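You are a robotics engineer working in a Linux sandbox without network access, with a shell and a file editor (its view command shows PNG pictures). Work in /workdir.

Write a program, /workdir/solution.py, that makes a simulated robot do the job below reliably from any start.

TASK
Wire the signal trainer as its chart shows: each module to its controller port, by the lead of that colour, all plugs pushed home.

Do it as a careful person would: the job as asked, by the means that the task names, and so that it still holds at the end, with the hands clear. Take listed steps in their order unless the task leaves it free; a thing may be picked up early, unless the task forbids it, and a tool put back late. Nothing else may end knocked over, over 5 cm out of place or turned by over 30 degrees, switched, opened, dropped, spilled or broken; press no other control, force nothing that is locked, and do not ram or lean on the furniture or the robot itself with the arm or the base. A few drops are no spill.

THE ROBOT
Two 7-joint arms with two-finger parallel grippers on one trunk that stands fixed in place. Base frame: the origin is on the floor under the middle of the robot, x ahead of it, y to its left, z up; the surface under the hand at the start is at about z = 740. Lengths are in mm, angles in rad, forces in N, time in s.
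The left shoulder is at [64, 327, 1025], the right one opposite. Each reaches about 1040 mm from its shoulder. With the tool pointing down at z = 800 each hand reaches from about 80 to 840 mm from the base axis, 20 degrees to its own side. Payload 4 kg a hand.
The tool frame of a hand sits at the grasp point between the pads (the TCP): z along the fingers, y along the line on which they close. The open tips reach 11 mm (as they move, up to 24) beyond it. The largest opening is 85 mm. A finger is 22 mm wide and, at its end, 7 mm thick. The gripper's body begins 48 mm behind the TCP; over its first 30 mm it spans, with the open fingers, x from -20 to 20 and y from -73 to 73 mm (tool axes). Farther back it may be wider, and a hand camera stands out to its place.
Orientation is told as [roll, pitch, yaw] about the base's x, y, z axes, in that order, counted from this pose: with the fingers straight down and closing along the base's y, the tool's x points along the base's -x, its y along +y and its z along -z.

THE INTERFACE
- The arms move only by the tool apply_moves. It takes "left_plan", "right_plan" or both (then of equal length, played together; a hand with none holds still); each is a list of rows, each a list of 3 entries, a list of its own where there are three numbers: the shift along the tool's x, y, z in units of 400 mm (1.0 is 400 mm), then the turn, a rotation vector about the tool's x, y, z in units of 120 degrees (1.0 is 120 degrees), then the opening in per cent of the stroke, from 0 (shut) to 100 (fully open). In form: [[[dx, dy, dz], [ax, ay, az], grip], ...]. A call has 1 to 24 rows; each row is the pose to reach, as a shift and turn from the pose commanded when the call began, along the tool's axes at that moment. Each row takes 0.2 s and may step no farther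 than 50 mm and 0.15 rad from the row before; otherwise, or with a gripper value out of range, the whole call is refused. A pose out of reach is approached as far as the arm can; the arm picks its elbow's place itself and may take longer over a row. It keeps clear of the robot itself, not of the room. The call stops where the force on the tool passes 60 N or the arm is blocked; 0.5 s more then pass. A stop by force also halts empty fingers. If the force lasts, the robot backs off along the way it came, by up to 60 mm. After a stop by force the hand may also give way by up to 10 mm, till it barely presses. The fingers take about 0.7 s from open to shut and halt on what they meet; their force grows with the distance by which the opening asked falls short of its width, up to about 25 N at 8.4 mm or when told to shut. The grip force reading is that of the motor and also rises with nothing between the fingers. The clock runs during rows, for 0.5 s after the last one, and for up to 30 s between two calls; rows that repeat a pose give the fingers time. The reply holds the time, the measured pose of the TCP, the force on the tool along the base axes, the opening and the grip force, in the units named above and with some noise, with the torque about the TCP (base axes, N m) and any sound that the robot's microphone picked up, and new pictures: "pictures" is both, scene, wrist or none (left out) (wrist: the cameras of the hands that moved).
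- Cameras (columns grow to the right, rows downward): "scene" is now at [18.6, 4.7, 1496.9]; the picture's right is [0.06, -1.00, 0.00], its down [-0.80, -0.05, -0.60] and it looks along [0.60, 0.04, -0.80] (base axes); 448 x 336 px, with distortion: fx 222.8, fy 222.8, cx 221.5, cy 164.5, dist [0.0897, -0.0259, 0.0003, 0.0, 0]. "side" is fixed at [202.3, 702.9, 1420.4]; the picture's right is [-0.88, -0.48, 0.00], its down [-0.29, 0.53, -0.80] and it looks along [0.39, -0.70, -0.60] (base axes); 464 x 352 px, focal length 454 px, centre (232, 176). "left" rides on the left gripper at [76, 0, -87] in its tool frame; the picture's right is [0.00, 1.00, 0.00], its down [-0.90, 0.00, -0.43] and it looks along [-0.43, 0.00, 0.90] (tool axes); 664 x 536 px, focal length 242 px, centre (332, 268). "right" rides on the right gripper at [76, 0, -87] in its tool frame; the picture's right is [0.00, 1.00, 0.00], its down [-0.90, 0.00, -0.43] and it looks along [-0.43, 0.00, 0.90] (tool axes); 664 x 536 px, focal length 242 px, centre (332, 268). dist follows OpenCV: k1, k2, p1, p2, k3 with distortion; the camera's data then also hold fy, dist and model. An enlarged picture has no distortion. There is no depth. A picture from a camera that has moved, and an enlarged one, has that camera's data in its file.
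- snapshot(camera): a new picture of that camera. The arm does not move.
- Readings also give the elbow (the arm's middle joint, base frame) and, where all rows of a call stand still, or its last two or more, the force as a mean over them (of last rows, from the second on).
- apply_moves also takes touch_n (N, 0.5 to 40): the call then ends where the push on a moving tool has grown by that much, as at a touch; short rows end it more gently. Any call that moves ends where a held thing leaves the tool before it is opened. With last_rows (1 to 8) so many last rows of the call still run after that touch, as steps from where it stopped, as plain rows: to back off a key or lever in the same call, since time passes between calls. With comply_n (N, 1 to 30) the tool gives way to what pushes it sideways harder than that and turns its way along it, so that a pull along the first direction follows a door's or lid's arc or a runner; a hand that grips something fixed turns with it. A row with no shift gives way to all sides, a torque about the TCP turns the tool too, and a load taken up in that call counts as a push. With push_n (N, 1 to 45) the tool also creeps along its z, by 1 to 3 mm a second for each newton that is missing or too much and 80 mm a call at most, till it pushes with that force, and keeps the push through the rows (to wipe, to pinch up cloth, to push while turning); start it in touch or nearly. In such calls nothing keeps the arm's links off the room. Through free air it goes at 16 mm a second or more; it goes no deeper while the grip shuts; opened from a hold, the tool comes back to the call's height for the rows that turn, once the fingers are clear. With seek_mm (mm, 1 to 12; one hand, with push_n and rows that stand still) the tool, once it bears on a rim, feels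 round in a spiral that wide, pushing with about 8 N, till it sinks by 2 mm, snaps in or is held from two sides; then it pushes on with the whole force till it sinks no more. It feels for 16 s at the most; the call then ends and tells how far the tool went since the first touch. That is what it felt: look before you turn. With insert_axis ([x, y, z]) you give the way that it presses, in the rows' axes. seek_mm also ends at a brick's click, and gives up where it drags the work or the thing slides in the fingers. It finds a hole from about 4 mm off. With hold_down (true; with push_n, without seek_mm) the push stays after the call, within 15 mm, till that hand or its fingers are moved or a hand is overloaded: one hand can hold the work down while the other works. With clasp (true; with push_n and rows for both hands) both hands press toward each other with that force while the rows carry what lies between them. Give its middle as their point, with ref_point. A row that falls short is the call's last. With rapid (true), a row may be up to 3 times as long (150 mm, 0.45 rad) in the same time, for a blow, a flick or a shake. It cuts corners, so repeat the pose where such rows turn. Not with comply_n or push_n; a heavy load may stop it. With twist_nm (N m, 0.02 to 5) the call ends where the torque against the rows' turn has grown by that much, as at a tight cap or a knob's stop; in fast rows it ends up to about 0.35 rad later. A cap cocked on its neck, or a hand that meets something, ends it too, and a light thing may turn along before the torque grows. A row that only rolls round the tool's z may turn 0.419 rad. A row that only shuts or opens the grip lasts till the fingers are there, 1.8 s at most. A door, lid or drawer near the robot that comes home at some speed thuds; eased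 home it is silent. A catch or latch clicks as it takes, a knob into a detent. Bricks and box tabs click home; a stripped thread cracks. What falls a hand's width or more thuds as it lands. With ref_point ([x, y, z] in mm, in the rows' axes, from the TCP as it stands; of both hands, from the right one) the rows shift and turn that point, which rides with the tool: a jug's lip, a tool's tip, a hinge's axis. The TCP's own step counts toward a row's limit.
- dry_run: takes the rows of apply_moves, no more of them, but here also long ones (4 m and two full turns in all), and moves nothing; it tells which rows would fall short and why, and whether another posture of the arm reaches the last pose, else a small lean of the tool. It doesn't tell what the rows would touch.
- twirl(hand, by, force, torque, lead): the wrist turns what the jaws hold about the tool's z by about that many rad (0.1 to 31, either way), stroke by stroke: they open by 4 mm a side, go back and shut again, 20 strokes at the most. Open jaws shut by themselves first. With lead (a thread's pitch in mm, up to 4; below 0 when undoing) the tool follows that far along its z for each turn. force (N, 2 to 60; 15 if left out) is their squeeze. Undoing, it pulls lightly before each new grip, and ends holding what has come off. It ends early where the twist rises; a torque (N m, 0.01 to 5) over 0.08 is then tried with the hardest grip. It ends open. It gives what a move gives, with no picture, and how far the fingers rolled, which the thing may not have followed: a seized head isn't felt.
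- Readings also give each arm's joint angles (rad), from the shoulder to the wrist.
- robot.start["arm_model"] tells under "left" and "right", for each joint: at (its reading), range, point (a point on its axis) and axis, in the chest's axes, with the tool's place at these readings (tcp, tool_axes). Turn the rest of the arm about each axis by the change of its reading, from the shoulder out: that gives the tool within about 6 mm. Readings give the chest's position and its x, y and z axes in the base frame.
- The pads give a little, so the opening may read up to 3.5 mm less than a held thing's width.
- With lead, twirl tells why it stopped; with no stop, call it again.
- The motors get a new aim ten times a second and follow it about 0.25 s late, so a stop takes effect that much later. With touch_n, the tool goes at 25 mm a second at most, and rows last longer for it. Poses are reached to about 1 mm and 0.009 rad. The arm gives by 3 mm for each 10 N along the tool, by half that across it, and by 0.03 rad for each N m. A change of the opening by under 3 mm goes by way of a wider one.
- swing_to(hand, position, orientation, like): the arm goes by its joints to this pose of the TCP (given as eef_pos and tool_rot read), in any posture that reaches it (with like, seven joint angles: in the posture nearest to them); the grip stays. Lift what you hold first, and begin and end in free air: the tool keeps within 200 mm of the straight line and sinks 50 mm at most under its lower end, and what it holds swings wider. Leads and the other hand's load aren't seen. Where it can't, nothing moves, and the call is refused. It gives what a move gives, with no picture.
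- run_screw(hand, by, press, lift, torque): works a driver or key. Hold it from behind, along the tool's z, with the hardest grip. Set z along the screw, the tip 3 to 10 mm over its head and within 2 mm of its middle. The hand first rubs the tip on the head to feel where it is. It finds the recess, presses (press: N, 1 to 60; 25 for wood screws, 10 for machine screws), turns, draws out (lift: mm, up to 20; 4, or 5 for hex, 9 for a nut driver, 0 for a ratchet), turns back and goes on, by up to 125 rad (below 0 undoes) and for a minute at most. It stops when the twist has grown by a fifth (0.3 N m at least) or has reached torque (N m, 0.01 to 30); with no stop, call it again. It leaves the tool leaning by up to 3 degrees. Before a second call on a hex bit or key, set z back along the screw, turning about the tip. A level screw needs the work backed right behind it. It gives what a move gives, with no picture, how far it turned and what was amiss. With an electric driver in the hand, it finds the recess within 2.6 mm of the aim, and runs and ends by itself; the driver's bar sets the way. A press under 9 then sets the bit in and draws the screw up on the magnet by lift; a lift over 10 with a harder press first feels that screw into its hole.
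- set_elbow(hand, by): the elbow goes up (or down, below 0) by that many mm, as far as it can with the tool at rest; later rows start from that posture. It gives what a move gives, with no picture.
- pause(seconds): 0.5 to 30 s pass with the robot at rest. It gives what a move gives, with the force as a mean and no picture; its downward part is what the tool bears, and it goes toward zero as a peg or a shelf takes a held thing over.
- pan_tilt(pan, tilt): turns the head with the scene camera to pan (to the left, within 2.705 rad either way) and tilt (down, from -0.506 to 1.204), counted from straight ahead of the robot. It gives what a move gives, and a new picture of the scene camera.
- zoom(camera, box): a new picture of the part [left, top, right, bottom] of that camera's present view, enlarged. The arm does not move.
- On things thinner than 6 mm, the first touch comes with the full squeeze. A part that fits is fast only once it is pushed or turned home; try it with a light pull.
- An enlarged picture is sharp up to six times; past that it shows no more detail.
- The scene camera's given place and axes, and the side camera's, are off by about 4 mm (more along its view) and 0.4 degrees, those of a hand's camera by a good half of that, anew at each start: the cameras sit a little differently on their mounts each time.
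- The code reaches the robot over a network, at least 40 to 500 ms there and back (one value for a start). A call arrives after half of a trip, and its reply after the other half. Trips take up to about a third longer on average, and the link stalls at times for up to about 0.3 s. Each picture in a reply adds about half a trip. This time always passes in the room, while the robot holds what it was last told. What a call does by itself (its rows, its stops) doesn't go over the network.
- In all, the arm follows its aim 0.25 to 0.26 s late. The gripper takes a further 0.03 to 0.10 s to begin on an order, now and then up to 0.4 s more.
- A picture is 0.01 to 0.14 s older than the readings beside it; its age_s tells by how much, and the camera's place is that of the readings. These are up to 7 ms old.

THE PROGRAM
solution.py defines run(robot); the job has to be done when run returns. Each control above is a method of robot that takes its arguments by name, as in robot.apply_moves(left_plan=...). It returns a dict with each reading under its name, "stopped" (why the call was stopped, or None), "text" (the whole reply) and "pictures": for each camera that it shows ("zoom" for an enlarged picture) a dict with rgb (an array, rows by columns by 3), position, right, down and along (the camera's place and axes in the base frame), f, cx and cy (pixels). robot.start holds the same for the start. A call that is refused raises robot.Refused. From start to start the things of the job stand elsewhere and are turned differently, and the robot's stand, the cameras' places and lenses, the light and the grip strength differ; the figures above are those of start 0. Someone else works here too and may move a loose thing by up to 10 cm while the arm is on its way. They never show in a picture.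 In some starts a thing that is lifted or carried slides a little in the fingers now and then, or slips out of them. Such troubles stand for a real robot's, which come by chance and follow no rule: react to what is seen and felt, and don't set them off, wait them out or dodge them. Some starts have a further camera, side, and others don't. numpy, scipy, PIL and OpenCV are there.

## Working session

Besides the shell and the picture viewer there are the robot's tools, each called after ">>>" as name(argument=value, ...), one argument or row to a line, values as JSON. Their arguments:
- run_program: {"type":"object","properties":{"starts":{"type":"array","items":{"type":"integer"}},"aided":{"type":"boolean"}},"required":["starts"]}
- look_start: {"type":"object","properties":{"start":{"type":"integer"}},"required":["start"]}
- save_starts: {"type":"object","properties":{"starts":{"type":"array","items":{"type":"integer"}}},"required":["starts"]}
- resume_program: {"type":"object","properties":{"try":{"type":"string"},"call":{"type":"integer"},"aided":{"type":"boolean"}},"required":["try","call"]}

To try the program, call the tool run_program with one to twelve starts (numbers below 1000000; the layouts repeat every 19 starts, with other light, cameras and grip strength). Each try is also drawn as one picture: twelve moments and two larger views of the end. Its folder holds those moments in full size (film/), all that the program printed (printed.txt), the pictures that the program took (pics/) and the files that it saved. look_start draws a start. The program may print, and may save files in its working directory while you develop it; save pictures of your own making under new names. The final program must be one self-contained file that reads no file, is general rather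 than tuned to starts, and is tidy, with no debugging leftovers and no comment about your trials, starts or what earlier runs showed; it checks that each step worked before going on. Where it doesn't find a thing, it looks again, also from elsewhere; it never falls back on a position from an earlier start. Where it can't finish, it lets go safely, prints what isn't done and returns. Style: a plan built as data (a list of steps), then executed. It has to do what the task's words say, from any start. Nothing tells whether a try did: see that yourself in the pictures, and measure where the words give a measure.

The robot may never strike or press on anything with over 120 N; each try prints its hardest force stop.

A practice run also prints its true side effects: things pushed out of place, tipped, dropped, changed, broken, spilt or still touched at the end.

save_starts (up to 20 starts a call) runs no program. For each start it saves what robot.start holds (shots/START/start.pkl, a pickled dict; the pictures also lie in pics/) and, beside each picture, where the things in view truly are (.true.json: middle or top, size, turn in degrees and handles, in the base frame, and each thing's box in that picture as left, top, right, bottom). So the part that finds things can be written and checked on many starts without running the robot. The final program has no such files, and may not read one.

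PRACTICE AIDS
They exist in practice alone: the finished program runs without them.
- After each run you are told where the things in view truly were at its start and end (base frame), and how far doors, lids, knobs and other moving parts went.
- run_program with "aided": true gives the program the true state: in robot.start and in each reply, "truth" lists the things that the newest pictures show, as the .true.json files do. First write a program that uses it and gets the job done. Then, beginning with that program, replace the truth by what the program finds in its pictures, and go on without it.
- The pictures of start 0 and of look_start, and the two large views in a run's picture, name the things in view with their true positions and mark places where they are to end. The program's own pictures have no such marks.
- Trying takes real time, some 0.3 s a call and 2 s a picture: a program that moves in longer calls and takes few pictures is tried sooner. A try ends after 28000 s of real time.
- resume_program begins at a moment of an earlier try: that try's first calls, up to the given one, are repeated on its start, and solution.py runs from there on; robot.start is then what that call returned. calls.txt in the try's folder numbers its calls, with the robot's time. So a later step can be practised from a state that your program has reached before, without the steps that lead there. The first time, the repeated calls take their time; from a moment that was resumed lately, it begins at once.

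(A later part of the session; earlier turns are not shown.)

>>> run_program(
  starts=[2,3,4,6,7,8,9,10,11,12,13,15],
  aided=true,
)

```text
start 2: the program ran to its end; ended at 1204 s after 567 calls; force stops 0; side effects: none; picture: runs/010_start2/film.png
truly, at the start (base frame, mm): blue lead middle [371.0, 79.0, 744.0]; blue plug middle [479.0, 99.0, 746.0], turned -103.0 degrees; blue plug middle [457.0, 12.0, 746.0], turned -103.0 degrees; green lead middle [306.0, 17.0, 743.0]; green plug middle [411.0, 49.0, 746.0], turned -98.0 degrees; green plug middle [399.0, -41.0, 746.0], turned -98.0 degrees; red lead middle [371.0, -203.0, 743.0]; red plug middle [450.0, -128.0, 746.0], turned -70.0 degrees; red plug middle [481.0, -212.0, 746.0], turned -71.0 degrees; yellow lead middle [304.0, -174.0, 745.0]; yellow plug middle [411.0, -186.0, 747.0], turned -120.0 degrees; yellow plug middle [375.0, -256.0, 749.0], turned -115.0 degrees
truly, at the end (base frame, mm): blue lead middle [461.0, -231.0, 766.0]; blue plug middle [538.0, -112.0, 785.0], turned -89.0 degrees; blue plug middle [538.0, -349.0, 785.0], turned -91.0 degrees; green lead middle [458.0, 70.0, 784.0]; green plug middle [538.0, 190.0, 785.0], turned -90.0 degrees; green plug middle [538.0, -48.0, 785.0], turned -90.0 degrees; red lead middle [442.0, -216.0, 763.0]; red plug middle [538.0, -164.0, 785.0], turned -90.0 degrees; red plug middle [538.0, -260.0, 785.0], turned -90.0 degrees; yellow lead middle [443.0, 61.0, 772.0]; yellow plug middle [538.0, 4.0, 785.0], turned -90.0 degrees; yellow plug middle [538.0, 100.0, 785.0], turned 90.0 degrees; folded orange t-shirt middle [473.0, 528.0, 769.0], turned -89.0 degrees; folded orange t-shirt middle [480.0, 531.0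, 749.0], turned -91.0 degrees; turret middle [550.0, -750.0, 775.0], turned -90.0 degrees
all leads are connected and all plugs are home

start 3: the program ran to its end; ended at 1143 s after 541 calls; force stops 0; side effects: none; picture: runs/010_start3/film.png
truly, at the start (base frame, mm): blue lead middle [320.0, 304.0, 743.0]; blue plug middle [395.0, 384.0, 746.0], turned -68.0 degrees; blue plug middle [429.0, 300.0, 746.0], turned -68.0 degrees; green lead middle [302.0, 184.0, 743.0]; green plug middle [412.0, 189.0, 746.0], turned -112.0 degrees; green plug middle [379.0, 105.0, 746.0], turned -112.0 degrees; red lead middle [270.0, -95.0, 744.0]; red plug middle [329.0, -3.0, 746.0], turned -55.0 degrees; red plug middle [379.0, -77.0, 747.0], turned -58.0 degrees; yellow lead middle [362.0, -102.0, 743.0]; yellow plug middle [463.0, -57.0, 746.0], turned -91.0 degrees; yellow plug middle [462.0, -148.0, 746.0], turned -89.0 degrees
truly, at the end (base frame, mm): blue lead middle [414.0, -80.0, 762.0]; blue plug middle [488.0, 38.0, 785.0], turned -89.0 degrees; blue plug middle [488.0, -200.0, 785.0], turned -90.0 degrees; green lead middle [413.0, 220.0, 763.0]; green plug middle [488.0, 340.0, 785.0], turned -89.0 degrees; green plug middle [488.0, 102.0, 785.0], turned -91.0 degrees; red lead middle [402.0, -63.0, 765.0]; red plug middle [488.0, -110.0, 785.0], turned -90.0 degrees; red plug middle [487.0, -14.0, 785.0], turned -90.0 degrees; yellow lead middle [407.0, 185.0, 770.0]; yellow plug middle [488.0, 154.0, 785.0], turned -91.0 degrees; yellow plug middle [488.0, 250.0, 785.0], turned -90.0 degrees; folded orange t-shirt middle [423.0, 678.0, 769.0], turned -89.0 degrees; turret middle [500.0, -600.0, 775.0], turned -90.0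 degrees; folded orange t-shirt middle [430.0, 681.0, 749.0], turned -91.0 degrees; elbow housing middle [600.0, -597.0, 785.0], turned -90.0 degrees
all leads are connected and all plugs are home

start 4: the program ran to its end; ended at 1275 s after 665 calls; force stops 1, the hardest at 67 N; side effects: none; picture: runs/010_start4/film.png
truly, at the start (base frame, mm): blue lead middle [412.0, 167.0, 743.0]; blue plug middle [517.0, 200.0, 746.0], turned -97.0 degrees; blue plug middle [505.0, 110.0, 746.0], turned -97.0 degrees; green lead middle [462.0, 8.0, 744.0]; green plug middle [569.0, 33.0, 746.0], turned -101.0 degrees; green plug middle [552.0, -55.0, 746.0], turned -101.0 degrees; red lead middle [450.0, -36.0, 743.0]; red plug middle [557.0, -12.0, 746.0], turned -101.0 degrees; red plug middle [539.0, -100.0, 746.0], turned -102.0 degrees; yellow lead middle [449.0, -185.0, 743.0]; yellow plug middle [558.0, -202.0, 746.0], turned -123.0 degrees; yellow plug middle [509.0, -277.0, 746.0], turned -123.0 degrees
truly, at the end (base frame, mm): blue lead middle [558.0, -130.0, 783.0]; blue plug middle [638.0, -12.0, 785.0], turned -89.0 degrees; blue plug middle [638.0, -250.0, 785.0], turned -90.0 degrees; green lead middle [567.0, 177.0, 772.0]; green plug middle [638.0, 52.0, 785.0], turned -90.0 degrees; green plug middle [638.0, 290.0, 785.0], turned 90.0 degrees; red lead middle [540.0, -109.0, 768.0]; red plug middle [638.0, -64.0, 785.0], turned -90.0 degrees; red plug middle [638.0, -160.0, 785.0], turned -90.0 degrees; yellow lead middle [551.0, 153.0, 767.0]; yellow plug middle [638.0, 104.0, 785.0], turned -90.0 degrees; yellow plug middle [638.0, 200.0, 785.0], turned -90.0 degrees; folded orange t-shirt middle [573.0,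 628.0, 769.0], turned -89.0 degrees; folded orange t-shirt middle [580.0, 631.0, 749.0], turned -91.0 degrees; turret middle [650.0, -650.0, 775.0], turned -90.0 degrees
all leads are connected and all plugs are home

start 6: the program ran to its end; ended at 1004 s after 474 calls; force stops 0; side effects: none; picture: runs/010_start6/film.png
truly, at the start (base frame, mm): blue lead middle [450.0, 246.0, 743.0]; blue plug middle [521.0, 330.0, 746.0], turned -64.0 degrees; blue plug middle [560.0, 249.0, 746.0], turned -64.0 degrees; green lead middle [403.0, 60.0, 743.0]; green plug middle [497.0, 117.0, 746.0], turned -83.0 degrees; green plug middle [508.0, 28.0, 746.0], turned -83.0 degrees; red lead middle [430.0, -79.0, 743.0]; red plug middle [524.0, -23.0, 746.0], turned -83.0 degrees; red plug middle [535.0, -112.0, 746.0], turned -83.0 degrees; yellow lead middle [492.0, -188.0, 743.0]; yellow plug middle [601.0, -204.0, 746.0], turned -122.0 degrees; yellow plug middle [553.0, -280.0, 746.0], turned -122.0 degrees
truly, at the end (base frame, mm): blue lead middle [560.0, -130.0, 773.0]; blue plug middle [638.0, -12.0, 785.0], turned -90.0 degrees; blue plug middle [638.0, -250.0, 785.0], turned -90.0 degrees; green lead middle [561.0, 171.0, 767.0]; green plug middle [638.0, 290.0, 785.0], turned -89.0 degrees; green plug middle [638.0, 52.0, 785.0], turned -91.0 degrees; red lead middle [541.0, -111.0, 763.0]; red plug middle [638.0, -63.0, 785.0], turned -91.0 degrees; red plug middle [637.0, -160.0, 785.0], turned -90.0 degrees; yellow lead middle [541.0, 151.0, 763.0]; yellow plug middle [638.0, 200.0, 785.0], turned -90.0 degrees; yellow plug middle [638.0, 104.0, 785.0], turned -89.0 degrees; folded orange t-shirt middle [573.0, 628.0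, 769.0], turned -89.0 degrees; folded orange t-shirt middle [580.0, 631.0, 749.0], turned -91.0 degrees; turret middle [650.0, -650.0, 775.0], turned -90.0 degrees
trouble, connect the green lead at BUTTON and IN B: the plug did not snap in
all leads are connected and all plugs are home

start 7: the program ran to its end; ended at 860 s after 441 calls; force stops 0; side effects: none; picture: runs/010_start7/film.png
truly, at the start (base frame, mm): blue lead middle [407.0, 256.0, 743.0]; blue plug middle [515.0, 236.0, 746.0], turned -125.0 degrees; blue plug middle [463.0, 162.0, 746.0], turned -125.0 degrees; green lead middle [413.0, 7.0, 743.0]; green plug middle [506.0, 54.0, 746.0], turned -81.0 degrees; green plug middle [520.0, -35.0, 746.0], turned -81.0 degrees; red lead middle [349.0, -125.0, 743.0]; red plug middle [422.0, -43.0, 746.0], turned -66.0 degrees; red plug middle [459.0, -125.0, 746.0], turned -66.0 degrees; yellow lead middle [328.0, -238.0, 743.0]; yellow plug middle [426.0, -189.0, 746.0], turned -88.0 degrees; yellow plug middle [430.0, -279.0, 746.0], turned -88.0 degrees
truly, at the end (base frame, mm): blue lead middle [509.0, -182.0, 773.0]; blue plug middle [588.0, -62.0, 785.0], turned -90.0 degrees; blue plug middle [588.0, -300.0, 785.0], turned -91.0 degrees; green lead middle [512.0, 125.0, 766.0]; green plug middle [588.0, 240.0, 785.0], turned -90.0 degrees; green plug middle [588.0, 2.0, 785.0], turned -90.0 degrees; red lead middle [491.0, -162.0, 763.0]; red plug middle [588.0, -114.0, 785.0], turned -91.0 degrees; red plug middle [588.0, -210.0, 785.0], turned -90.0 degrees; yellow lead middle [491.0, 100.0, 763.0]; yellow plug middle [588.0, 150.0, 785.0], turned -90.0 degrees; yellow plug middle [588.0, 54.0,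 785.0], turned -90.0 degrees; folded orange t-shirt middle [524.0, 578.0, 769.0], turned -89.0 degrees; folded orange t-shirt middle [531.0, 581.0, 749.0], turned -91.0 degrees; turret middle [600.0, -700.0, 775.0], turned -90.0 degrees
all leads are connected and all plugs are home

start 8: the program ran to its end; ended at 906 s after 450 calls; force stops 0; side effects: none; picture: runs/010_start8/film.png
truly, at the start (base frame, mm): blue lead middle [353.0, 314.0, 743.0]; blue plug middle [461.0, 294.0, 746.0], turned -125.0 degrees; blue plug middle [410.0, 220.0, 746.0], turned -125.0 degrees; green lead middle [393.0, -34.0, 744.0]; green plug middle [478.0, 30.0, 746.0], turned -74.0 degrees; green plug middle [503.0, -57.0, 746.0], turned -74.0 degrees; red lead middle [321.0, 5.0, 743.0]; red plug middle [427.0, -21.0, 746.0], turned -128.0 degrees; red plug middle [372.0, -92.0, 746.0], turned -128.0 degrees; yellow lead middle [337.0, -175.0, 743.0]; yellow plug middle [442.0, -144.0, 746.0], turned -98.0 degrees; yellow plug middle [431.0, -233.0, 746.0], turned -98.0 degrees
truly, at the end (base frame, mm): blue lead middle [462.0, -135.0, 776.0]; blue plug middle [538.0, -250.0, 785.0], turned 90.0 degrees; blue plug middle [538.0, -12.0, 785.0], turned -89.0 degrees; green lead middle [481.0, 169.0, 771.0]; green plug middle [538.0, 53.0, 785.0], turned -91.0 degrees; green plug middle [538.0, 290.0, 785.0], turned -89.0 degrees; red lead middle [439.0, -113.0, 771.0]; red plug middle [538.0, -64.0, 785.0], turned -90.0 degrees; red plug middle [537.0, -160.0, 785.0], turned -90.0 degrees; yellow lead middle [441.0, 151.0, 764.0]; yellow plug middle [537.0, 200.0, 785.0], turned -90.0 degrees; yellow plug middle [538.0, 104.0, 785.0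], turned -89.0 degrees; folded orange t-shirt middle [473.0, 628.0, 769.0], turned -89.0 degrees; folded orange t-shirt middle [480.0, 631.0, 749.0], turned -91.0 degrees; turret middle [550.0, -650.0, 775.0], turned -90.0 degrees; elbow housing middle [650.0, -647.0, 785.0], turned -90.0 degrees
all leads are connected and all plugs are home

start 9: the program ran to its end; ended at 731 s after 443 calls; force stops 0; side effects: none; picture: runs/010_start9/film.png
truly, at the start (base frame, mm): blue lead middle [447.0, 247.0, 743.0]; blue plug middle [503.0, 341.0, 746.0], turned -55.0 degrees; blue plug middle [555.0, 267.0, 746.0], turned -55.0 degrees; green lead middle [437.0, 120.0, 743.0]; green plug middle [508.0, 204.0, 746.0], turned -64.0 degrees; green plug middle [547.0, 123.0, 746.0], turned -64.0 degrees; red lead middle [391.0, -19.0, 743.0]; red plug middle [475.0, 52.0, 746.0], turned -74.0 degrees; red plug middle [500.0, -34.0, 746.0], turned -74.0 degrees; yellow lead middle [453.0, -142.0, 743.0]; yellow plug middle [544.0, -81.0, 746.0], turned -81.0 degrees; yellow plug middle [559.0, -170.0, 746.0], turned -81.0 degrees; folded orange t-shirt middle [573.0, 678.0, 769.0], turned -89.0 degrees; folded orange t-shirt middle [580.0, 681.0, 749.0], turned -91.0 degrees
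truly, at the end (base frame, mm): blue lead middle [560.0, -79.0, 773.0]; blue plug middle [638.0, 38.0, 785.0], turned -90.0 degrees; blue plug middle [638.0, -200.0, 785.0], turned -90.0 degrees; green lead middle [561.0, 222.0, 766.0]; green plug middle [638.0, 340.0, 785.0], turned -90.0 degrees; green plug middle [638.0, 103.0, 785.0], turned -91.0 degrees; red lead middle [541.0, -63.0, 763.0]; red plug middle [638.0, -14.0, 785.0], turned -90.0 degrees; red plug middle [638.0, -110.0, 785.0], turned -90.0 degrees; yellow lead middle [542.0, 204.0, 762.0]; yellow plug middle [638.0, 250.0, 785.0], turned -90.0 degrees; yellow plug middle [638.0, 154.0, 785.0], turned -90.0 degrees; folded orange t-shirt middle [573.0, 678.0, 769.0], turned -89.0 degrees; folded orange t-shirt middle [580.0, 681.0, 749.0], turned -91.0 degrees; turret middle [650.0, -600.0, 775.0], turned -90.0 degrees
all leads are connected and all plugs are home

start 10: the program ran to its end; ended at 879 s after 490 calls; force stops 0; side effects: none; picture: runs/010_start10/film.png
truly, at the start (base frame, mm): blue lead middle [354.0, 353.0, 743.0]; blue plug middle [453.0, 400.0, 746.0], turned -88.0 degrees; blue plug middle [456.0, 310.0, 746.0], turned -88.0 degrees; green lead middle [386.0, 103.0, 743.0]; green plug middle [471.0, 173.0, 746.0], turned -75.0 degrees; green plug middle [495.0, 86.0, 746.0], turned -75.0 degrees; red lead middle [381.0, -56.0, 743.0]; red plug middle [475.0, 2.0, 746.0], turned -82.0 degrees; red plug middle [487.0, -87.0, 746.0], turned -82.0 degrees; yellow lead middle [415.0, -154.0, 743.0]; yellow plug middle [523.0, -137.0, 746.0], turned -105.0 degrees; yellow plug middle [500.0, -224.0, 746.0], turned -105.0 degrees
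truly, at the end (base frame, mm): blue lead middle [513.0, -85.0, 788.0]; blue plug middle [588.0, -200.0, 785.0], turned 90.0 degrees; blue plug middle [588.0, 38.0, 785.0], turned -89.0 degrees; green lead middle [511.0, 221.0, 767.0]; green plug middle [588.0, 340.0, 785.0], turned -90.0 degrees; green plug middle [588.0, 102.0, 785.0], turned -90.0 degrees; red lead middle [495.0, -68.0, 777.0]; red plug middle [587.0, -14.0, 785.0], turned -90.0 degrees; red plug middle [588.0, -110.0, 785.0], turned -90.0 degrees; yellow lead middle [491.0, 203.0, 763.0]; yellow plug middle [588.0, 250.0, 785.0], turned -90.0 degrees; yellow plug middle [588.0, 154.0, 785.0], turned -90.0 degrees; folded orange t-shirt middle [523.0, 678.0, 769.0], turned -89.0 degrees; folded orange t-shirt middle [530.0, 681.0, 749.0], turned -91.0 degrees; turret middle [600.0, -600.0, 775.0], turned -90.0 degrees; dial ring middle [600.0, -700.0, 745.0], turned -90.0 degrees
all leads are connected and all plugs are home

start 11: the program ran to its end; ended at 864 s after 439 calls; force stops 0; side effects: none; picture: runs/010_start11/film.png
truly, at the start (base frame, mm): blue lead middle [476.0, 288.0, 743.0]; blue plug middle [559.0, 359.0, 746.0], turned -74.0 degrees; blue plug middle [584.0, 272.0, 746.0], turned -74.0 degrees; green lead middle [490.0, 102.0, 743.0]; green plug middle [586.0, 154.0, 746.0], turned -86.0 degrees; green plug middle [593.0, 64.0, 746.0], turned -86.0 degrees; red lead middle [491.0, -75.0, 743.0]; red plug middle [578.0, -15.0, 746.0], turned -74.0 degrees; red plug middle [602.0, -102.0, 746.0], turned -74.0 degrees; yellow lead middle [380.0, -155.0, 743.0]; yellow plug middle [485.0, -122.0, 746.0], turned -97.0 degrees; yellow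 plug middle [474.0, -212.0, 746.0], turned -97.0 degrees
truly, at the end (base frame, mm): blue lead middle [559.0, -79.0, 773.0]; blue plug middle [638.0, 38.0, 785.0], turned -90.0 degrees; blue plug middle [638.0, -200.0, 785.0], turned -90.0 degrees; green lead middle [561.0, 221.0, 768.0]; green plug middle [638.0, 340.0, 785.0], turned -90.0 degrees; green plug middle [638.0, 102.0, 785.0], turned -90.0 degrees; red lead middle [542.0, -52.0, 763.0]; red plug middle [638.0, -14.0, 785.0], turned -90.0 degrees; red plug middle [638.0, -110.0, 785.0], turned -90.0 degrees; yellow lead middle [541.0, 202.0, 763.0]; yellow plug middle [638.0, 250.0, 785.0], turned -90.0 degrees; yellow plug middle [638.0, 154.0, 785.0], turned -90.0 degrees; folded orange t-shirt middle [573.0, 678.0, 769.0], turned -89.0 degrees; folded orange t-shirt middle [580.0, 681.0, 749.0], turned -91.0 degrees; turret middle [650.0, -600.0, 775.0], turned -90.0 degrees
all leads are connected and all plugs are home

start 12: the program ran to its end; ended at 819 s after 444 calls; force stops 0; side effects: none; picture: runs/010_start12/film.png
truly, at the start (base frame, mm): blue lead middle [314.0, 435.0, 743.0]; blue plug middle [423.0, 445.0, 746.0], turned -109.0 degrees; blue plug middle [394.0, 360.0, 746.0], turned -109.0 degrees; green lead middle [314.0, 187.0, 743.0]; green plug middle [416.0, 227.0, 746.0], turned -93.0 degrees; green plug middle [412.0, 137.0, 746.0], turned -93.0 degrees; red lead middle [291.0, -34.0, 743.0]; red plug middle [365.0, 40.0, 746.0], turned -64.0 degrees; red plug middle [405.0, -40.0, 746.0], turned -64.0 degrees; yellow lead middle [250.0, -169.0, 743.0]; yellow plug middle [312.0, -79.0, 746.0], turned -59.0 degrees; yellow plug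 middle [359.0, -156.0, 746.0], turned -59.0 degrees; folded orange t-shirt middle [424.0, 728.0, 769.0], turned -89.0 degrees; folded orange t-shirt middle [431.0, 731.0, 749.0], turned -91.0 degrees
truly, at the end (base frame, mm): blue lead middle [409.0, -30.0, 773.0]; blue plug middle [488.0, 88.0, 785.0], turned -90.0 degrees; blue plug middle [488.0, -150.0, 785.0], turned -91.0 degrees; green lead middle [412.0, 271.0, 765.0]; green plug middle [488.0, 390.0, 785.0], turned -90.0 degrees; green plug middle [488.0, 152.0, 785.0], turned -90.0 degrees; red lead middle [392.0, -4.0, 763.0]; red plug middle [488.0, 36.0, 785.0], turned -90.0 degrees; red plug middle [488.0, -60.0, 785.0], turned -89.0 degrees; yellow lead middle [403.0, 248.0, 764.0]; yellow plug middle [488.0, 204.0, 785.0], turned -90.0 degrees; yellow plug middle [488.0, 300.0, 785.0], turned -90.0 degrees; turret middle [500.0, -550.0, 775.0], turned -90.0 degrees; folded orange t-shirt middle [424.0, 728.0, 769.0], turned -89.0 degrees; dial ring middle [500.0, -650.0, 745.0], turned -90.0 degrees; elbow housing middle [600.0, -547.0, 785.0], turned -90.0 degrees
all leads are connected and all plugs are home

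start 13: the program ran to its end; ended at 1229 s after 677 calls; force stops 0; side effects: none; picture: runs/010_start13/film.png
truly, at the start (base frame, mm): blue lead middle [437.0, 273.0, 743.0]; blue plug middle [516.0, 349.0, 746.0], turned -70.0 degrees; blue plug middle [546.0, 265.0, 746.0], turned -70.0 degrees; green lead middle [376.0, 31.0, 743.0]; green plug middle [473.0, 81.0, 746.0], turned -87.0 degrees; green plug middle [478.0, -9.0, 746.0], turned -87.0 degrees; red lead middle [339.0, -4.0, 744.0]; red plug middle [441.0, 38.0, 746.0], turned -92.0 degrees; red plug middle [438.0, -52.0, 746.0], turned -92.0 degrees; yellow lead middle [407.0, -99.0, 743.0]; yellow plug middle [519.0, -115.0, 746.0], turned -126.0 degrees; yellow plug middle [466.0, -188.0, 746.0], turned -126.0 degrees; folded orange t-shirt middle [523.0, 678.0, 769.0], turned -89.0 degrees
truly, at the end (base frame, mm): blue lead middle [511.0, -87.0, 777.0]; blue plug middle [588.0, -200.0, 785.0], turned 90.0 degrees; blue plug middle [588.0, 38.0, 785.0], turned -90.0 degrees; green lead middle [528.0, 221.0, 780.0]; green plug middle [588.0, 103.0, 785.0], turned -92.0 degrees; green plug middle [588.0, 340.0, 785.0], turned -90.0 degrees; red lead middle [496.0, -57.0, 771.0]; red plug middle [588.0, -14.0, 785.0], turned -90.0 degrees; red plug middle [588.0, -110.0, 785.0], turned -90.0 degrees; yellow lead middle [507.0, 213.0, 762.0]; yellow plug middle [588.0, 154.0, 785.0], turned -90.0 degrees; yellow plug middle [588.0, 250.0, 785.0], turned -90.0 degrees; folded orange t-shirt middle [523.0, 678.0, 769.0], turned -89.0 degrees; folded orange t-shirt middle [530.0, 681.0, 749.0], turned -91.0 degrees; turret middle [600.0, -600.0, 775.0], turned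 -90.0 degrees; dial ring middle [600.0, -700.0, 745.0], turned -90.0 degrees
trouble, connect the yellow lead at SENSOR and IN A: the plug did not snap in
trouble, connect the yellow lead at SENSOR and IN A: the plug did not snap in
trouble, connect the blue lead at VALVE and OUT A: stopped in row 7 (right hand): the arm was blocked
all leads are connected and all plugs are home

start 15: the program ran to its end; ended at 1280 s after 635 calls; force stops 0; side effects: none; picture: runs/010_start15/film.png
truly, at the start (base frame, mm): blue lead middle [315.0, 277.0, 743.0]; blue plug middle [394.0, 353.0, 746.0], turned -70.0 degrees; blue plug middle [425.0, 269.0, 746.0], turned -70.0 degrees; green lead middle [357.0, 51.0, 743.0]; green plug middle [419.0, 142.0, 746.0], turned -58.0 degrees; green plug middle [466.0, 65.0, 746.0], turned -58.0 degrees; red lead middle [384.0, -68.0, 743.0]; red plug middle [481.0, -27.0, 746.0], turned -86.0 degrees; red plug middle [487.0, -117.0, 746.0], turned -86.0 degrees; yellow lead middle [229.0, -91.0, 741.0]; yellow plug middle [335.0, -62.0, 747.0], turned -99.0 degrees; yellow plug middle [321.0, -152.0, 746.0], turned -99.0 degrees
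truly, at the end (base frame, mm): blue lead middle [462.0, -135.0, 786.0]; blue plug middle [538.0, -250.0, 785.0], turned 90.0 degrees; blue plug middle [538.0, -12.0, 785.0], turned -90.0 degrees; green lead middle [461.0, 171.0, 766.0]; green plug middle [538.0, 290.0, 785.0], turned -90.0 degrees; green plug middle [538.0, 52.0, 785.0], turned -90.0 degrees; red lead middle [443.0, -117.0, 766.0]; red plug middle [538.0, -160.0, 785.0], turned 90.0 degrees; red plug middle [538.0, -64.0, 785.0], turned -90.0 degrees; yellow lead middle [441.0, 152.0, 763.0]; yellow plug middle [538.0, 200.0, 785.0], turned -90.0 degrees; yellow plug middle [538.0, 104.0, 785.0], turned -90.0 degrees; folded orange t-shirt middle [474.0, 628.0, 769.0], turned -89.0 degrees; folded orange t-shirt middle [481.0, 631.0, 749.0], turned -91.0 degrees; turret middle [550.0, -650.0, 775.0], turned -90.0 degrees; elbow housing middle [650.0, -647.0, 785.0], turned -90.0 degrees
trouble, connect the blue lead at VALVE and OUT A: no plug of it can be taken hold of
trouble, connect the blue lead at VALVE and OUT A: no plug of it can be taken hold of
trouble, connect the blue lead at VALVE and OUT A: no plug of it can be taken hold of
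trouble, connect the blue lead at VALVE and OUT A: no plug of it can be taken hold of
trouble, connect the blue lead at VALVE and OUT A: no plug of it can be taken hold of
all leads are connected and all plugs are home
```

```bash
cd /workdir && cp solution.py dev/v010.py && sed -n 230,295p src/e_cell.py
```

```text
                for lowest, play, tilt in itertools.product((0.7, 5.5), (12.0, 7.0), (0.0, 0.2, -0.2)):
                    pose = self.tool_over(point, yaw + flip, tilt, lowest)
                    if (pose.local(point)[2] < FINGER_REACH - 0.5 and fingers_free(pose, width + play, leads, guess.colour)
                            and self.has_room(pose, width + play) and hand.reaches(pose, pose.shifted(30 * UP))):
                        yield Grasp(hand, pose, width + play, width)
                        break

    def resting_pose(self, hand, plug, tool, target, survey):
        """Where to take the tool to lay the plug on a clear spot from which it can be plugged in, or None."""
        trainer, spots = self.trainer, []
        socket, mate = trainer.offset(target.socket), trainer.offset(target.mate)
        for before, left, yaw in itertools.product(range(90, 250, 25), range(-325, 330, 25), (0, 0.5, -0.5, 1.0, -1.0)):
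            spot = Plug(plug.colour, trainer.at(before, left, BODY_RADIUS), euler(0, 0, trainer.yaw + yaw))
            shift = np.linalg.norm(spot.middle - plug.middle)
            cost = 0.08 * shift + 8 * abs(yaw) - 2 * min(survey.room(spot), 32)
            if target.mate in self.seated:
                aside = left - mate
                span = np.hypot(aside, before - 50)
                natural = np.sign(aside) * span / 190
                cost += 12 * abs(yaw - natural) + 25 * (aside * (socket - mate) < 0) + 100 * (abs(aside) < 60)
                if span > 240:
                    continue
            if shift > 35:
                spots.append((cost, spot))
        lift = trainer.table + FINGER_REACH + 4 + FINGER_HALF * abs(tool.axes[2, 0]) - tool.position[2]
        for _, spot in sorted(spots, key=lambda s: s[0])[:600:2]:
            spin = euler(0, 0, spot.yaw - plug.yaw)
            pose = Pose(spot.middle * [1, 1, 0] + spin @ (tool.position - plug.middle * [1, 1, 0]) + lift * UP, spin @ tool.axes)
            yaws = [wrap(bearing(p.axes[:, 1]) - np.pi / 2 - hand.side * 1.1) for p in (tool, pose)]
            if (abs(yaws[1] - yaws[0]) < 3.0 and self.has_room(pose, 30) and hand.reaches(pose)
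                    and self.plugging_grasp(spot, target.socket, {})):
                DEBUG("rest", trainer.local(spot.middle), np.degrees(spot.yaw), survey.room(spot))
                return pose
        return None

    def must_draw_clear(self, plug, target, survey):
        """Whether just carrying the lead's first plug to its socket would tangle, twist or drag the lead."""
        trainer = self.trainer
        if target.mate in self.seated:
            return False
        other = max(survey.loose[plug.colour] + [plug], key=lambda p: np.linalg.norm(p.middle - plug.middle))
        side = np.sign(trainer.offset(target.socket) - trainer.offset(target.mate)) * trainer.left
        socket = trainer.socket(target.socket)
        return (survey.touches_seated(plug.colour) or np.linalg.norm(socket - other.middle) > LEAD_SPAN
                or min((plug.middle - other.middle) @ side, (socket - other.middle) @ side) < 35)

    def landing(self, hand, target, survey):
        """Where the tool lets the dangling plug down: over a clear spot, best between the two sockets.  With its cost."""
        trainer, spots = self.trainer, []
        socket = trainer.offset(target.socket)
        side = np.sign(trainer.offset(target.mate) - socket)
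        for before, aside in itertools.product((130, 160, 190, 220), (-160, -120, -80, 80, 120, 160, 200, 230)):
            spot = Plug(target.colour, trainer.at(before, socket + side * aside, BODY_RADIUS), euler(0, 0, trainer.yaw))
            if abs(socket + side * aside) < 300:
                spots.append((0.05 * (before + abs(aside)) + 25 * (aside < 0) + max(0, 45 - survey.room(spot)), spot))
        poses = [(cost, Pose(spot.middle + 70 * trainer.inward + 380 * UP, tool_axes(trainer.yaw, tilt)))
                 for cost, spot in sorted(spots, key=lambda s: s[0]) for tilt in (0.2, 0.4, 0.0)]
        return next((choice for choice in poses if hand.reaches(choice[1])), (100.0, poses[0][1]))

    def effort(self, guess, target, survey):
        """How much trouble it will be, by the rough look of it, to put that plug into that socket."""
        grasp = self.plugging_grasp(guess, target.socket, {})
        effort = 0.03 * np.linalg.norm(guess.middle - self.trainer.socket(target.socket)) + 30 * (survey.room(guess) < 6)
        if grasp is None:
            return effort + 200
        if self.must_draw_clear(guess, target, survey):
```

```bash
cd /workdir && cat src/d_hand.py
```

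```text
# ---------------------------------------------------------------- the hands

TOOL_DOWN = np.diag([-1.0, 1.0, -1.0])
STROKE = 85.0
FINGER_REACH, FINGER_HALF, FINGER_THICK = 24.0, 11.0, 7.5   # of nearly shut fingers, from the TCP
# Joints: the posture aimed at (elbow up and out) and the room kept to.  Both arms count them alike.
POSTURE = np.array([0.0, 0.5, -0.7, 1.4, 0.3, 1.2, 2.3])
POSTURE_WEIGHT = np.array([0.1, 0.1, 1.0, 0.1, 0.1, 0.1, 0.1])
JOINT_LOW = np.array([-2.6, 0.05, -1.9, 0.35, -1.6, 0.3, -2.9])
JOINT_HIGH = np.array([2.6, 1.7, 0.2, 2.4, 1.9, 1.95, 2.92])


@dataclass
class Pose:
    position: np.ndarray
    axes: np.ndarray

    def shifted(self, by):
        return Pose(self.position + by, self.axes)

    def place(self, points):
        return self.position + np.asarray(points) @ self.axes.T

    def local(self, points):
        return (np.asarray(points) - self.position) @ self.axes


def tool_axes(yaw, tilt):
    """Fingers down, leaning by tilt toward the yaw's heading; the camera is on the other side."""
    return euler(0, -tilt, yaw) @ TOOL_DOWN


def hand_sections(opening):
    """Cuts through the wrist, palm, links and fingers: z, and the extent to the front, the back and either side."""
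    side = opening / 2
    return np.array([(-300, 46, 46, 46), (-160, 46, 80, 46), (-80, 38, 38, 60), (-55, 20, 20, 70),
                     (-25, 14, 14, side + 32), (0, 11, 11, side + 14), (FINGER_REACH, 11, 11, side + 8)])


def hand_points(opening):
    """Corners of the hand and its camera in the tool frame."""
    points = [[x, y, z] for z, front, back, half in hand_sections(opening) for x in (-front, back) for y in (-half, 0, half)]
    return np.array(points + list(itertools.product((55, 100), (-22, 22), (-65, -110))), float)


def hand_meets(pose, opening, points, margin):
    """Whether the hand, coming down along its fingers, would meet one of the points."""
    x, y, z = pose.local(points).T
    levels, *extents = hand_sections(opening).T
    front, back, half = (np.interp(z, levels, extent) + margin for extent in extents)
    return bool(((-front < x) & (x < back) & (np.abs(y) < half) & (z < FINGER_REACH + margin)).any())


def fingers_free(pose, opening, leads, colour):
    """Whether the fingers get down to the pose and shut on nothing but the lead of that colour."""
    for other, points in leads.items():
        x, y, z = pose.local(points).T
        met = (np.abs(x) < FINGER_HALF + 2.5) & (np.abs(y) < opening / 2 + FINGER_THICK + 2.5)
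        if np.count_nonzero(met & (-35 < z) & (z < FINGER_REACH + 1.5) & ((other != colour) | (np.abs(y) > 7))) > 2:
            return False
    return True


class Hand:
    """One arm with its gripper and camera.  cell keeps the newest readings."""

    def __init__(self, cell, name):
        self.cell, self.robot, self.name, self.side = cell, cell.robot, name, SIDES[name]
        self.grip = 100.0
        self.mount = np.zeros(6)
        start = self.robot.start
        model = start["arm_model"][name]
        chest = Pose(np.array(start["chest position"]), np.array(start["chest axes"]).T)
        self.joints_at = np.array(model["at"])
        self.joint_points = chest.place(model["point"])
        self.joint_axes = np.array([unit(chest.axes @ axis) for axis in model["axis"]])
        self.tool_at = Pose(chest.place(model["tcp"]), self.pose.axes)
        self.parked = False

    def reading(self, what):
        return self.cell.readings[f"{self.name}_{what}"]

    @property
    def pose(self):
        return Pose(np.array(self.reading("eef_pos"), float), euler(*self.reading("tool_rot")) @ TOOL_DOWN)

    @property
    def force(self):
        return np.array(self.cell.readings.get(f"{self.name}_mean force", self.reading("ft_force")), float)

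    def forward(self, joints):
        """The tool's pose at these joint angles, and its Jacobian."""
        moved, points, axes = Pose(np.zeros(3), np.eye(3)), [], []
        turns = turn(self.joint_axes * (joints - self.joints_at)[:, None])
        for point, axis, step in zip(self.joint_points, self.joint_axes, turns):
            points.append(moved.place(point))
            axes.append(moved.axes @ axis)
            moved = Pose(points[-1] - moved.axes @ step @ point, moved.axes @ step)
        tool = Pose(moved.place(self.tool_at.position), moved.axes @ self.tool_at.axes)
        return tool, np.hstack([np.cross(axes, tool.position - np.array(points)), axes]).T

    def posture(self, goal):
        """Joint angles for the pose, well inside their ranges, or None."""
        scale = np.array([1, 1, 1, 300, 300, 300])
        way = goal.position - self.joint_points[1]
        reach = -self.side * bearing(way)
        joints = POSTURE.copy()
        joints[0] = reach - 0.5
        joints[6] = 2.6 - reach - self.side * wrap(bearing(goal.axes[:, 1]) - np.pi / 2)
        for _ in range(60):
            joints = np.clip(joints, JOINT_LOW, JOINT_HIGH)
            tool, jacobian = self.forward(joints)
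            miss = scale * np.concatenate([goal.position - tool.position,
                                           Rotation.from_matrix(goal.axes @ tool.axes.T).as_rotvec()])
            matrix = np.vstack([scale[:, None] * jacobian, np.diag(POSTURE_WEIGHT), 4 * np.eye(7)])
            wanted = np.concatenate([miss, POSTURE_WEIGHT * (POSTURE - joints), np.zeros(7)])
            step = lsq_linear(matrix, wanted, (np.maximum(JOINT_LOW - joints, -0.3), np.minimum(JOINT_HIGH - joints, 0.3)),
                              method="bvls").x
            if np.linalg.norm(miss) < 0.5 or np.abs(step).max() < 2e-3:
                break
            joints = joints + step
        return joints if np.linalg.norm(miss) < 2 else None

    def reaches(self, *goals):
        return all(self.posture(goal) is not None for goal in goals)

    def nearest(self, goal):
        """The pose itself or, if that is out of reach, one nearer to where the arm is at ease."""
        way = np.array([440.0, self.side * 40.0, goal.position[2]]) - goal.position
        for shift in np.arange(0, np.linalg.norm(way), 30.0):
            for lean in (0.0, 0.2, -0.2):
                pose = Pose(goal.position + shift * unit(way), turn(-lean * goal.axes[:, 1]) @ goal.axes)
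                if self.reaches(pose):
                    return pose
        return goal.shifted(way)

    def swing(self, goal, splits=2):
        """Goes through free air by the joints, into the planned posture, in parts where it would come near the trainer."""
        joints = self.posture(goal)
        if joints is None:
            raise Trouble(f"the {self.name} hand can't reach {goal.position.round()}")
        trainer, here = self.cell.trainer, self.pose
        if trainer and splits:
            gaps = [trainer.clearance(self.forward(between)[0].place(hand_points(STROKE)))
                    for between in np.linspace(self.reading("joint angles"), joints, 11)]
            if min(gaps) < min(35, 0.7 * gaps[0], 0.7 * gaps[-1]):
                half = turn(Rotation.from_matrix(goal.axes @ here.axes.T).as_rotvec() / 2) @ here.axes
                DEBUG("split swing", np.round(gaps))
                self.swing(self.nearest(Pose((here.position + goal.position) / 2 + 30 * UP, half)), splits - 1)
                return self.swing(goal, splits - 1)
        self.parked = False
        orientation = Rotation.from_matrix(goal.axes @ TOOL_DOWN).as_euler("xyz")
        try:
            reply = self.cell.call("swing_to", hand=self.name, position=goal.position.tolist(),
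                                   orientation=orientation.tolist(), like=joints.tolist())
        except Trouble as refusal:
            DEBUG("swing", refusal)
            return self.reach(goal, within=30)
        if reply["stopped"]:
            raise Trouble(reply["stopped"])

    def rows(self, goals, step, turn_step):
        """Rows for straight lines through the goals."""
        start = here = self.pose
        rows = []
        for goal in goals:
            shift, spin = goal.position - here.position, Rotation.from_matrix(goal.axes @ here.axes.T).as_rotvec()
            count = max(1, int(np.ceil(max(np.linalg.norm(shift) / step, np.linalg.norm(spin) / turn_step))))
            for part in np.arange(1, count + 1) / count:
                turned = Rotation.from_matrix(start.axes.T @ turn(spin * part) @ here.axes).as_rotvec()
                rows.append([(start.local(here.position + shift * part) / 400).tolist(),
                             (turned / np.radians(120)).tolist(), self.grip])
            here = goal
        return rows

    def go(self, goal, step=40.0, rest=0, **options):
        """Goes straight to the goal in rows of that length.  Gives the reason for a stop, or None."""
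        self.parked = False
        for _ in range(12):
            rows = self.rows([goal], step, min(0.14, 0.02 + step / 200))
            rows += rows[-1:] * rest
            stopped = self.cell.call("apply_moves", **{f"{self.name}_plan": rows[:24]}, **options)["stopped"]
            if stopped or len(rows) <= 24:
                return stopped
        return "the hand does not get there"

    def reach(self, goal, step=40.0, within=6.0, **options):
        """As go, where a stop or a shortfall is a trouble."""
        stopped = self.go(goal, step, **options)
        if stopped or np.linalg.norm(self.pose.position - goal.position) > within:
            raise Trouble(stopped or f"the {self.name} hand fell short")

    def settle(self, goal, within=0.5):
        """Takes up what a longer move has left."""
        for _ in range(4):
            if np.linalg.norm(self.pose.position - goal.position) < within:
                break
            self.reach(goal, 4.0, rest=1)

    def stand(self, rows=2, **options):
        return self.cell.call("apply_moves", **{f"{self.name}_plan": [[[0, 0, 0], [0, 0, 0], self.grip]] * rows}, **options)

    def open(self, width):
        """Sets the opening in mm; 0 grips."""
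        self.grip = float(np.clip(100 * width / STROKE, 0, 100))
        self.stand()
        return self.reading("width")

    def park(self):
        if not self.parked:
            self.swing(Pose(np.array([350.0, self.side * 520.0, 1050.0]), tool_axes(self.side * 0.8, 0)))
            self.parked = True

    def look(self, point=None, half_width=None):
        """A picture, or an enlarged one of so many mm either side of the point."""
        if point is None:
            return View(self.robot.snapshot(camera=self.name)["pictures"][self.name], self.mount)
        tool, eye = self.pose, self.eye
        eye.position, eye.axes = tool.place(self.eye_in_tool.position), self.eye_in_tool.axes @ tool.axes.T
        return View(enlarge(self.robot, self.name, eye, point, half_width), self.mount)

    def learn_camera(self, sightings):
        """Notes the camera's place in the tool frame from pairs of a tool pose and a view."""
        self.eye = sightings[0][1]
        self.eye_in_tool = Pose(np.mean([tool.local(view.position) for tool, view in sightings], axis=0),
                                np.mean([view.axes @ tool.axes for tool, view in sightings], axis=0))
        DEBUG("eye", self.name, self.eye_in_tool.position, np.std([tool.local(view.position) for tool, view in sightings], axis=0), self.eye_in_tool.axes[2])


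def enlarge(robot, camera, view, point, half_width):
    """An enlarged picture of so many mm either side of a point in that camera's view."""
    size = np.array(view.rgb.shape[1::-1])
    half = np.minimum(size * half_width * view.f / view.depth(point) / size[0], size / 2)
    middle = np.clip(view.project(point), half, size - half)
    box = np.concatenate([middle - half, middle + half]).round().astype(int).tolist()
    return robot.zoom(camera=camera, box=box)["pictures"]["zoom"]
```

```bash
cd /workdir && for s in 4 13; do echo "--- $s"; grep -E "=====|TROUBLE|failed|set aside|sought|landing|touched|stopped|target" runs/010_start$s/log.txt | grep -v "check the" | cut -c1-220; done
```

```text
--- 4
  # ===== connect the green lead at BUTTON and IN B 87.7
  # target Target(colour='green', socket='IN B', mate='BUTTON') [82.79 13.72  6.89]
  # landing [130.   232.05 386.35]
  # ===== connect the green lead at BUTTON and IN B 190.0
  # target Target(colour='green', socket='BUTTON', mate='IN B') [151.75 214.69   6.62]
  # ===== connect the blue lead at VALVE and OUT A 268.0
  # target Target(colour='blue', socket='VALVE', mate='OUT A') [146.19  90.64   6.19]
  # landing [130.   -70.05 386.35]
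    ### 352.9 apply_moves ['the right tool went since the first touch: [12.3, -0.7, 1.2]', 'heard: snap', 'stopped in row 3 (right hand): it sank and bears again, or is held from two sides; the commanded pose is now the 
  # sought [14.39 -0.11  1.92] [-8.75  0.31  0.75] ['heard: snap']
  # ===== connect the blue lead at VALVE and OUT A 372.6
  # set aside left 12.7 24.7 [-7.39 -6.65 20.06]
  # ===== connect the blue lead at VALVE and OUT A 428.2
  # target Target(colour='blue', socket='OUT A', mate='VALVE') [ 90.77 -73.45   7.81]
  # ===== connect the yellow lead at SENSOR and IN A 506.8
  # target Target(colour='yellow', socket='SENSOR', mate='IN A') [ 142.6  -295.94    7.11]
  # landing [160.   100.06 386.35]
  # ===== connect the yellow lead at SENSOR and IN A 620.4
  # target Target(colour='yellow', socket='IN A', mate='SENSOR') [139.32 100.36   8.04]
  # ===== connect the red lead at LAMP and OUT B 703.1
  # target Target(colour='red', socket='OUT B', mate='LAMP') [ 95.11 -30.88   7.27]
    ### 763.9 apply_moves ['the right tool went since the first touch: [13.1, -1.2, 1.8]', 'heard: snap', 'stopped in row 3 (right hand): it sank and bears again, or is held from two sides; the commanded pose is now the 
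  # sought [14.33 -0.43  1.66] [-7.24 -0.73  1.6 ] ['heard: snap']
  # ===== connect the red lead at LAMP and OUT B 783.8
  # set aside right 12.7 24.7 [ 8.42 -1.38 23.15]
    ### 831.2 apply_moves ["stopped in row 7 (right hand): the force on the tool changed by as much as was asked; the commanded pose now lies on the row's line, as far along as t"]
    ### 837.8 apply_moves ['stops so far: 1, the hardest at 67 N', 'stopped in row 4 (right hand): the force on the tool passed its limit at 67 N (the readings are from after the stop); the commanded pose is now the me']
  # ===== connect the red lead at LAMP and OUT B 837.8
  # target Target(colour='red', socket='LAMP', mate='OUT B') [ 138.41 -177.3     8.63]
  # ===== connect the blue lead at VALVE and OUT A 1045.4
  # set aside right 3.6 15.6 [-41.    -2.2   22.35]
  # ===== connect the blue lead at VALVE and OUT A 1093.4
  # target Target(colour='blue', socket='OUT A', mate='VALVE') [  90.56 -119.93    7.99]
    ### 1154.0 apply_moves ['the right tool went since the first touch: [13.5, -0.9, 3.3]', 'heard: snap', 'stops so far: 1, the hardest at 67 N', 'stopped in row 3 (right hand): it sank and bears again, or is held from 
  # sought [14.57 -0.29  2.5 ] [-7.81 -0.81  1.55] ['heard: snap']
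--- 13
  # ===== connect the red lead at LAMP and OUT B 98.1
  # target Target(colour='red', socket='OUT B', mate='LAMP') [160.75 -31.79   6.61]
  # ===== connect the red lead at LAMP and OUT B 158.0
  # set aside right 3.6 10.6 [-42.72  28.27  20.06]
  # ===== connect the red lead at LAMP and OUT B 204.8
  # target Target(colour='red', socket='LAMP', mate='OUT B') [ 174.12 -186.03    8.81]
    ### 240.5 apply_moves ["stopped in row 10 (right hand): the force on the tool changed by as much as was asked; the commanded pose now lies on the row's line, as far along as "]
  # touched [-0.76 -0.93  0.2 ]
    ### 264.2 apply_moves ['the right tool went since the first touch: [13.6, -0.8, 3.1]', 'heard: snap', 'stopped in row 3 (right hand): it sank and bears again, or is held from two sides; the commanded pose is now the 
  # sought [13.57 -0.44  2.85] [-8.24 -1.02  0.78] ['heard: snap']
  # ===== connect the yellow lead at SENSOR and IN A 281.3
  # target Target(colour='yellow', socket='SENSOR', mate='IN A') [ 136.27 -256.31    6.93]
  # landing [130.   100.3  386.35]
    ### 359.4 apply_moves ['the left tool went since the first touch: [13.0, 0.2, 2.1]', 'heard: snap', 'stopped in row 3 (left hand): it sank and bears again, or is held from two sides; the commanded pose is now the mea
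  # sought [15.33  0.11  2.14] [-7.97  0.78  1.29] ['heard: snap']
  # ===== connect the yellow lead at SENSOR and IN A 375.2
  # target Target(colour='yellow', socket='IN A', mate='SENSOR') [122.34  92.56  11.22]
    ### 439.1 apply_moves ['the right tool went since the first touch: [7.5, -2.6, 2.9]', 'stopped in row 3 (right hand): it sank and bears again, or is held from two sides; the commanded pose is now the measured one']
  # sought [ 8.32 -1.34  2.7 ] [-8.3  -1.35  0.49] []
  # failed the plug did not snap in 13.4
  # TROUBLE the plug did not snap in 
  # ===== connect the yellow lead at SENSOR and IN A 468.3
  # target Target(colour='yellow', socket='IN A', mate='SENSOR') [79.7  83.49 13.73]
    ### 528.0 apply_moves ['the right tool went since the first touch: [7.5, -2.7, 0.4]', 'stopped in row 3 (right hand): it sank and bears again, or is held from two sides; the commanded pose is now the measured one']
  # sought [ 9.06 -1.65  2.34] [-9.63 -2.35  1.81] []
  # failed the plug did not snap in 13.2
  # TROUBLE the plug did not snap in 
  # ===== connect the yellow lead at SENSOR and IN A 555.2
  # target Target(colour='yellow', socket='IN A', mate='SENSOR') [80.01 87.37 12.75]
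  # ===== connect the blue lead at VALVE and OUT A 627.0
  # target Target(colour='blue', socket='OUT A', mate='VALVE') [ 78.33 223.14   8.5 ]
    ### 657.8 apply_moves ["stopped in row 10 (left hand): the force on the tool changed by as much as was asked; the commanded pose now lies on the row's line, as far along as t"]
  # touched [-0.78  0.43  0.49]
  # landing [ 130.   -231.99  386.35]
  # ===== connect the blue lead at VALVE and OUT A 721.3
  # set aside right 3.6 15.6 [-44.34  -3.66  52.25]
    ### 764.2 apply_moves ['stops so far: 1', 'stopped in row 7 (right hand): the arm was blocked; the commanded pose is now the measured one']
  # TROUBLE stopped in row 7 (right hand): the arm was blocked; the commanded pose is now the measured one 
  # ===== connect the blue lead at VALVE and OUT A 769.7
  # set aside right 3.6 15.6 [-15.95  32.13  18.35]
    ### 801.2 apply_moves ['stops so far: 1', "stopped in row 9 (right hand): the force on the tool changed by as much as was asked; the commanded pose now lies on the row's line, as far along as t"]
  # touched [-0.41  0.49  1.01]
  # ===== connect the blue lead at VALVE and OUT A 822.1
  # set aside right 3.6 10.6 [-44.13  26.18  20.06]
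  # ===== connect the blue lead at VALVE and OUT A 866.9
  # target Target(colour='blue', socket='VALVE', mate='OUT A') [  94.87 -195.36   10.7 ]
    ### 921.5 apply_moves ['the right tool went since the first touch: [13.5, -1.4, 3.3]', 'heard: snap', 'stops so far: 1', 'stopped in row 3 (right hand): it sank and bears again, or is held from two sides; the command
  # sought [13.29 -0.63  2.29] [-7.69 -0.2   0.99] ['heard: snap']
  # ===== connect the green lead at BUTTON and IN B 934.5
  # target Target(colour='green', socket='IN B', mate='BUTTON') [128.99  11.75   7.49]
  # landing [220.   112.14 386.35]
    ### 1009.1 apply_moves ['the left tool went since the first touch: [12.5, 1.7, 1.5]', 'heard: snap', 'stops so far: 1', 'stopped in row 3 (left hand): it sank and bears again, or is held from two sides; the commanded
  # sought [14.88  1.47  2.5 ] [-8.44  0.55  1.06] ['heard: snap']
  # ===== connect the green lead at BUTTON and IN B 1023.3
  # target Target(colour='green', socket='BUTTON', mate='IN B') [169.69  85.47   8.69]
    ### 1083.8 apply_moves ['the left tool went since the first touch: [13.6, 0.6, 3.2]', 'heard: snap', 'stops so far: 1', 'stopped in row 3 (left hand): it sank and bears again, or is held from two sides; the commanded
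  # sought [14.46  0.43  2.54] [-7.71  0.13  0.99] ['heard: snap']
```

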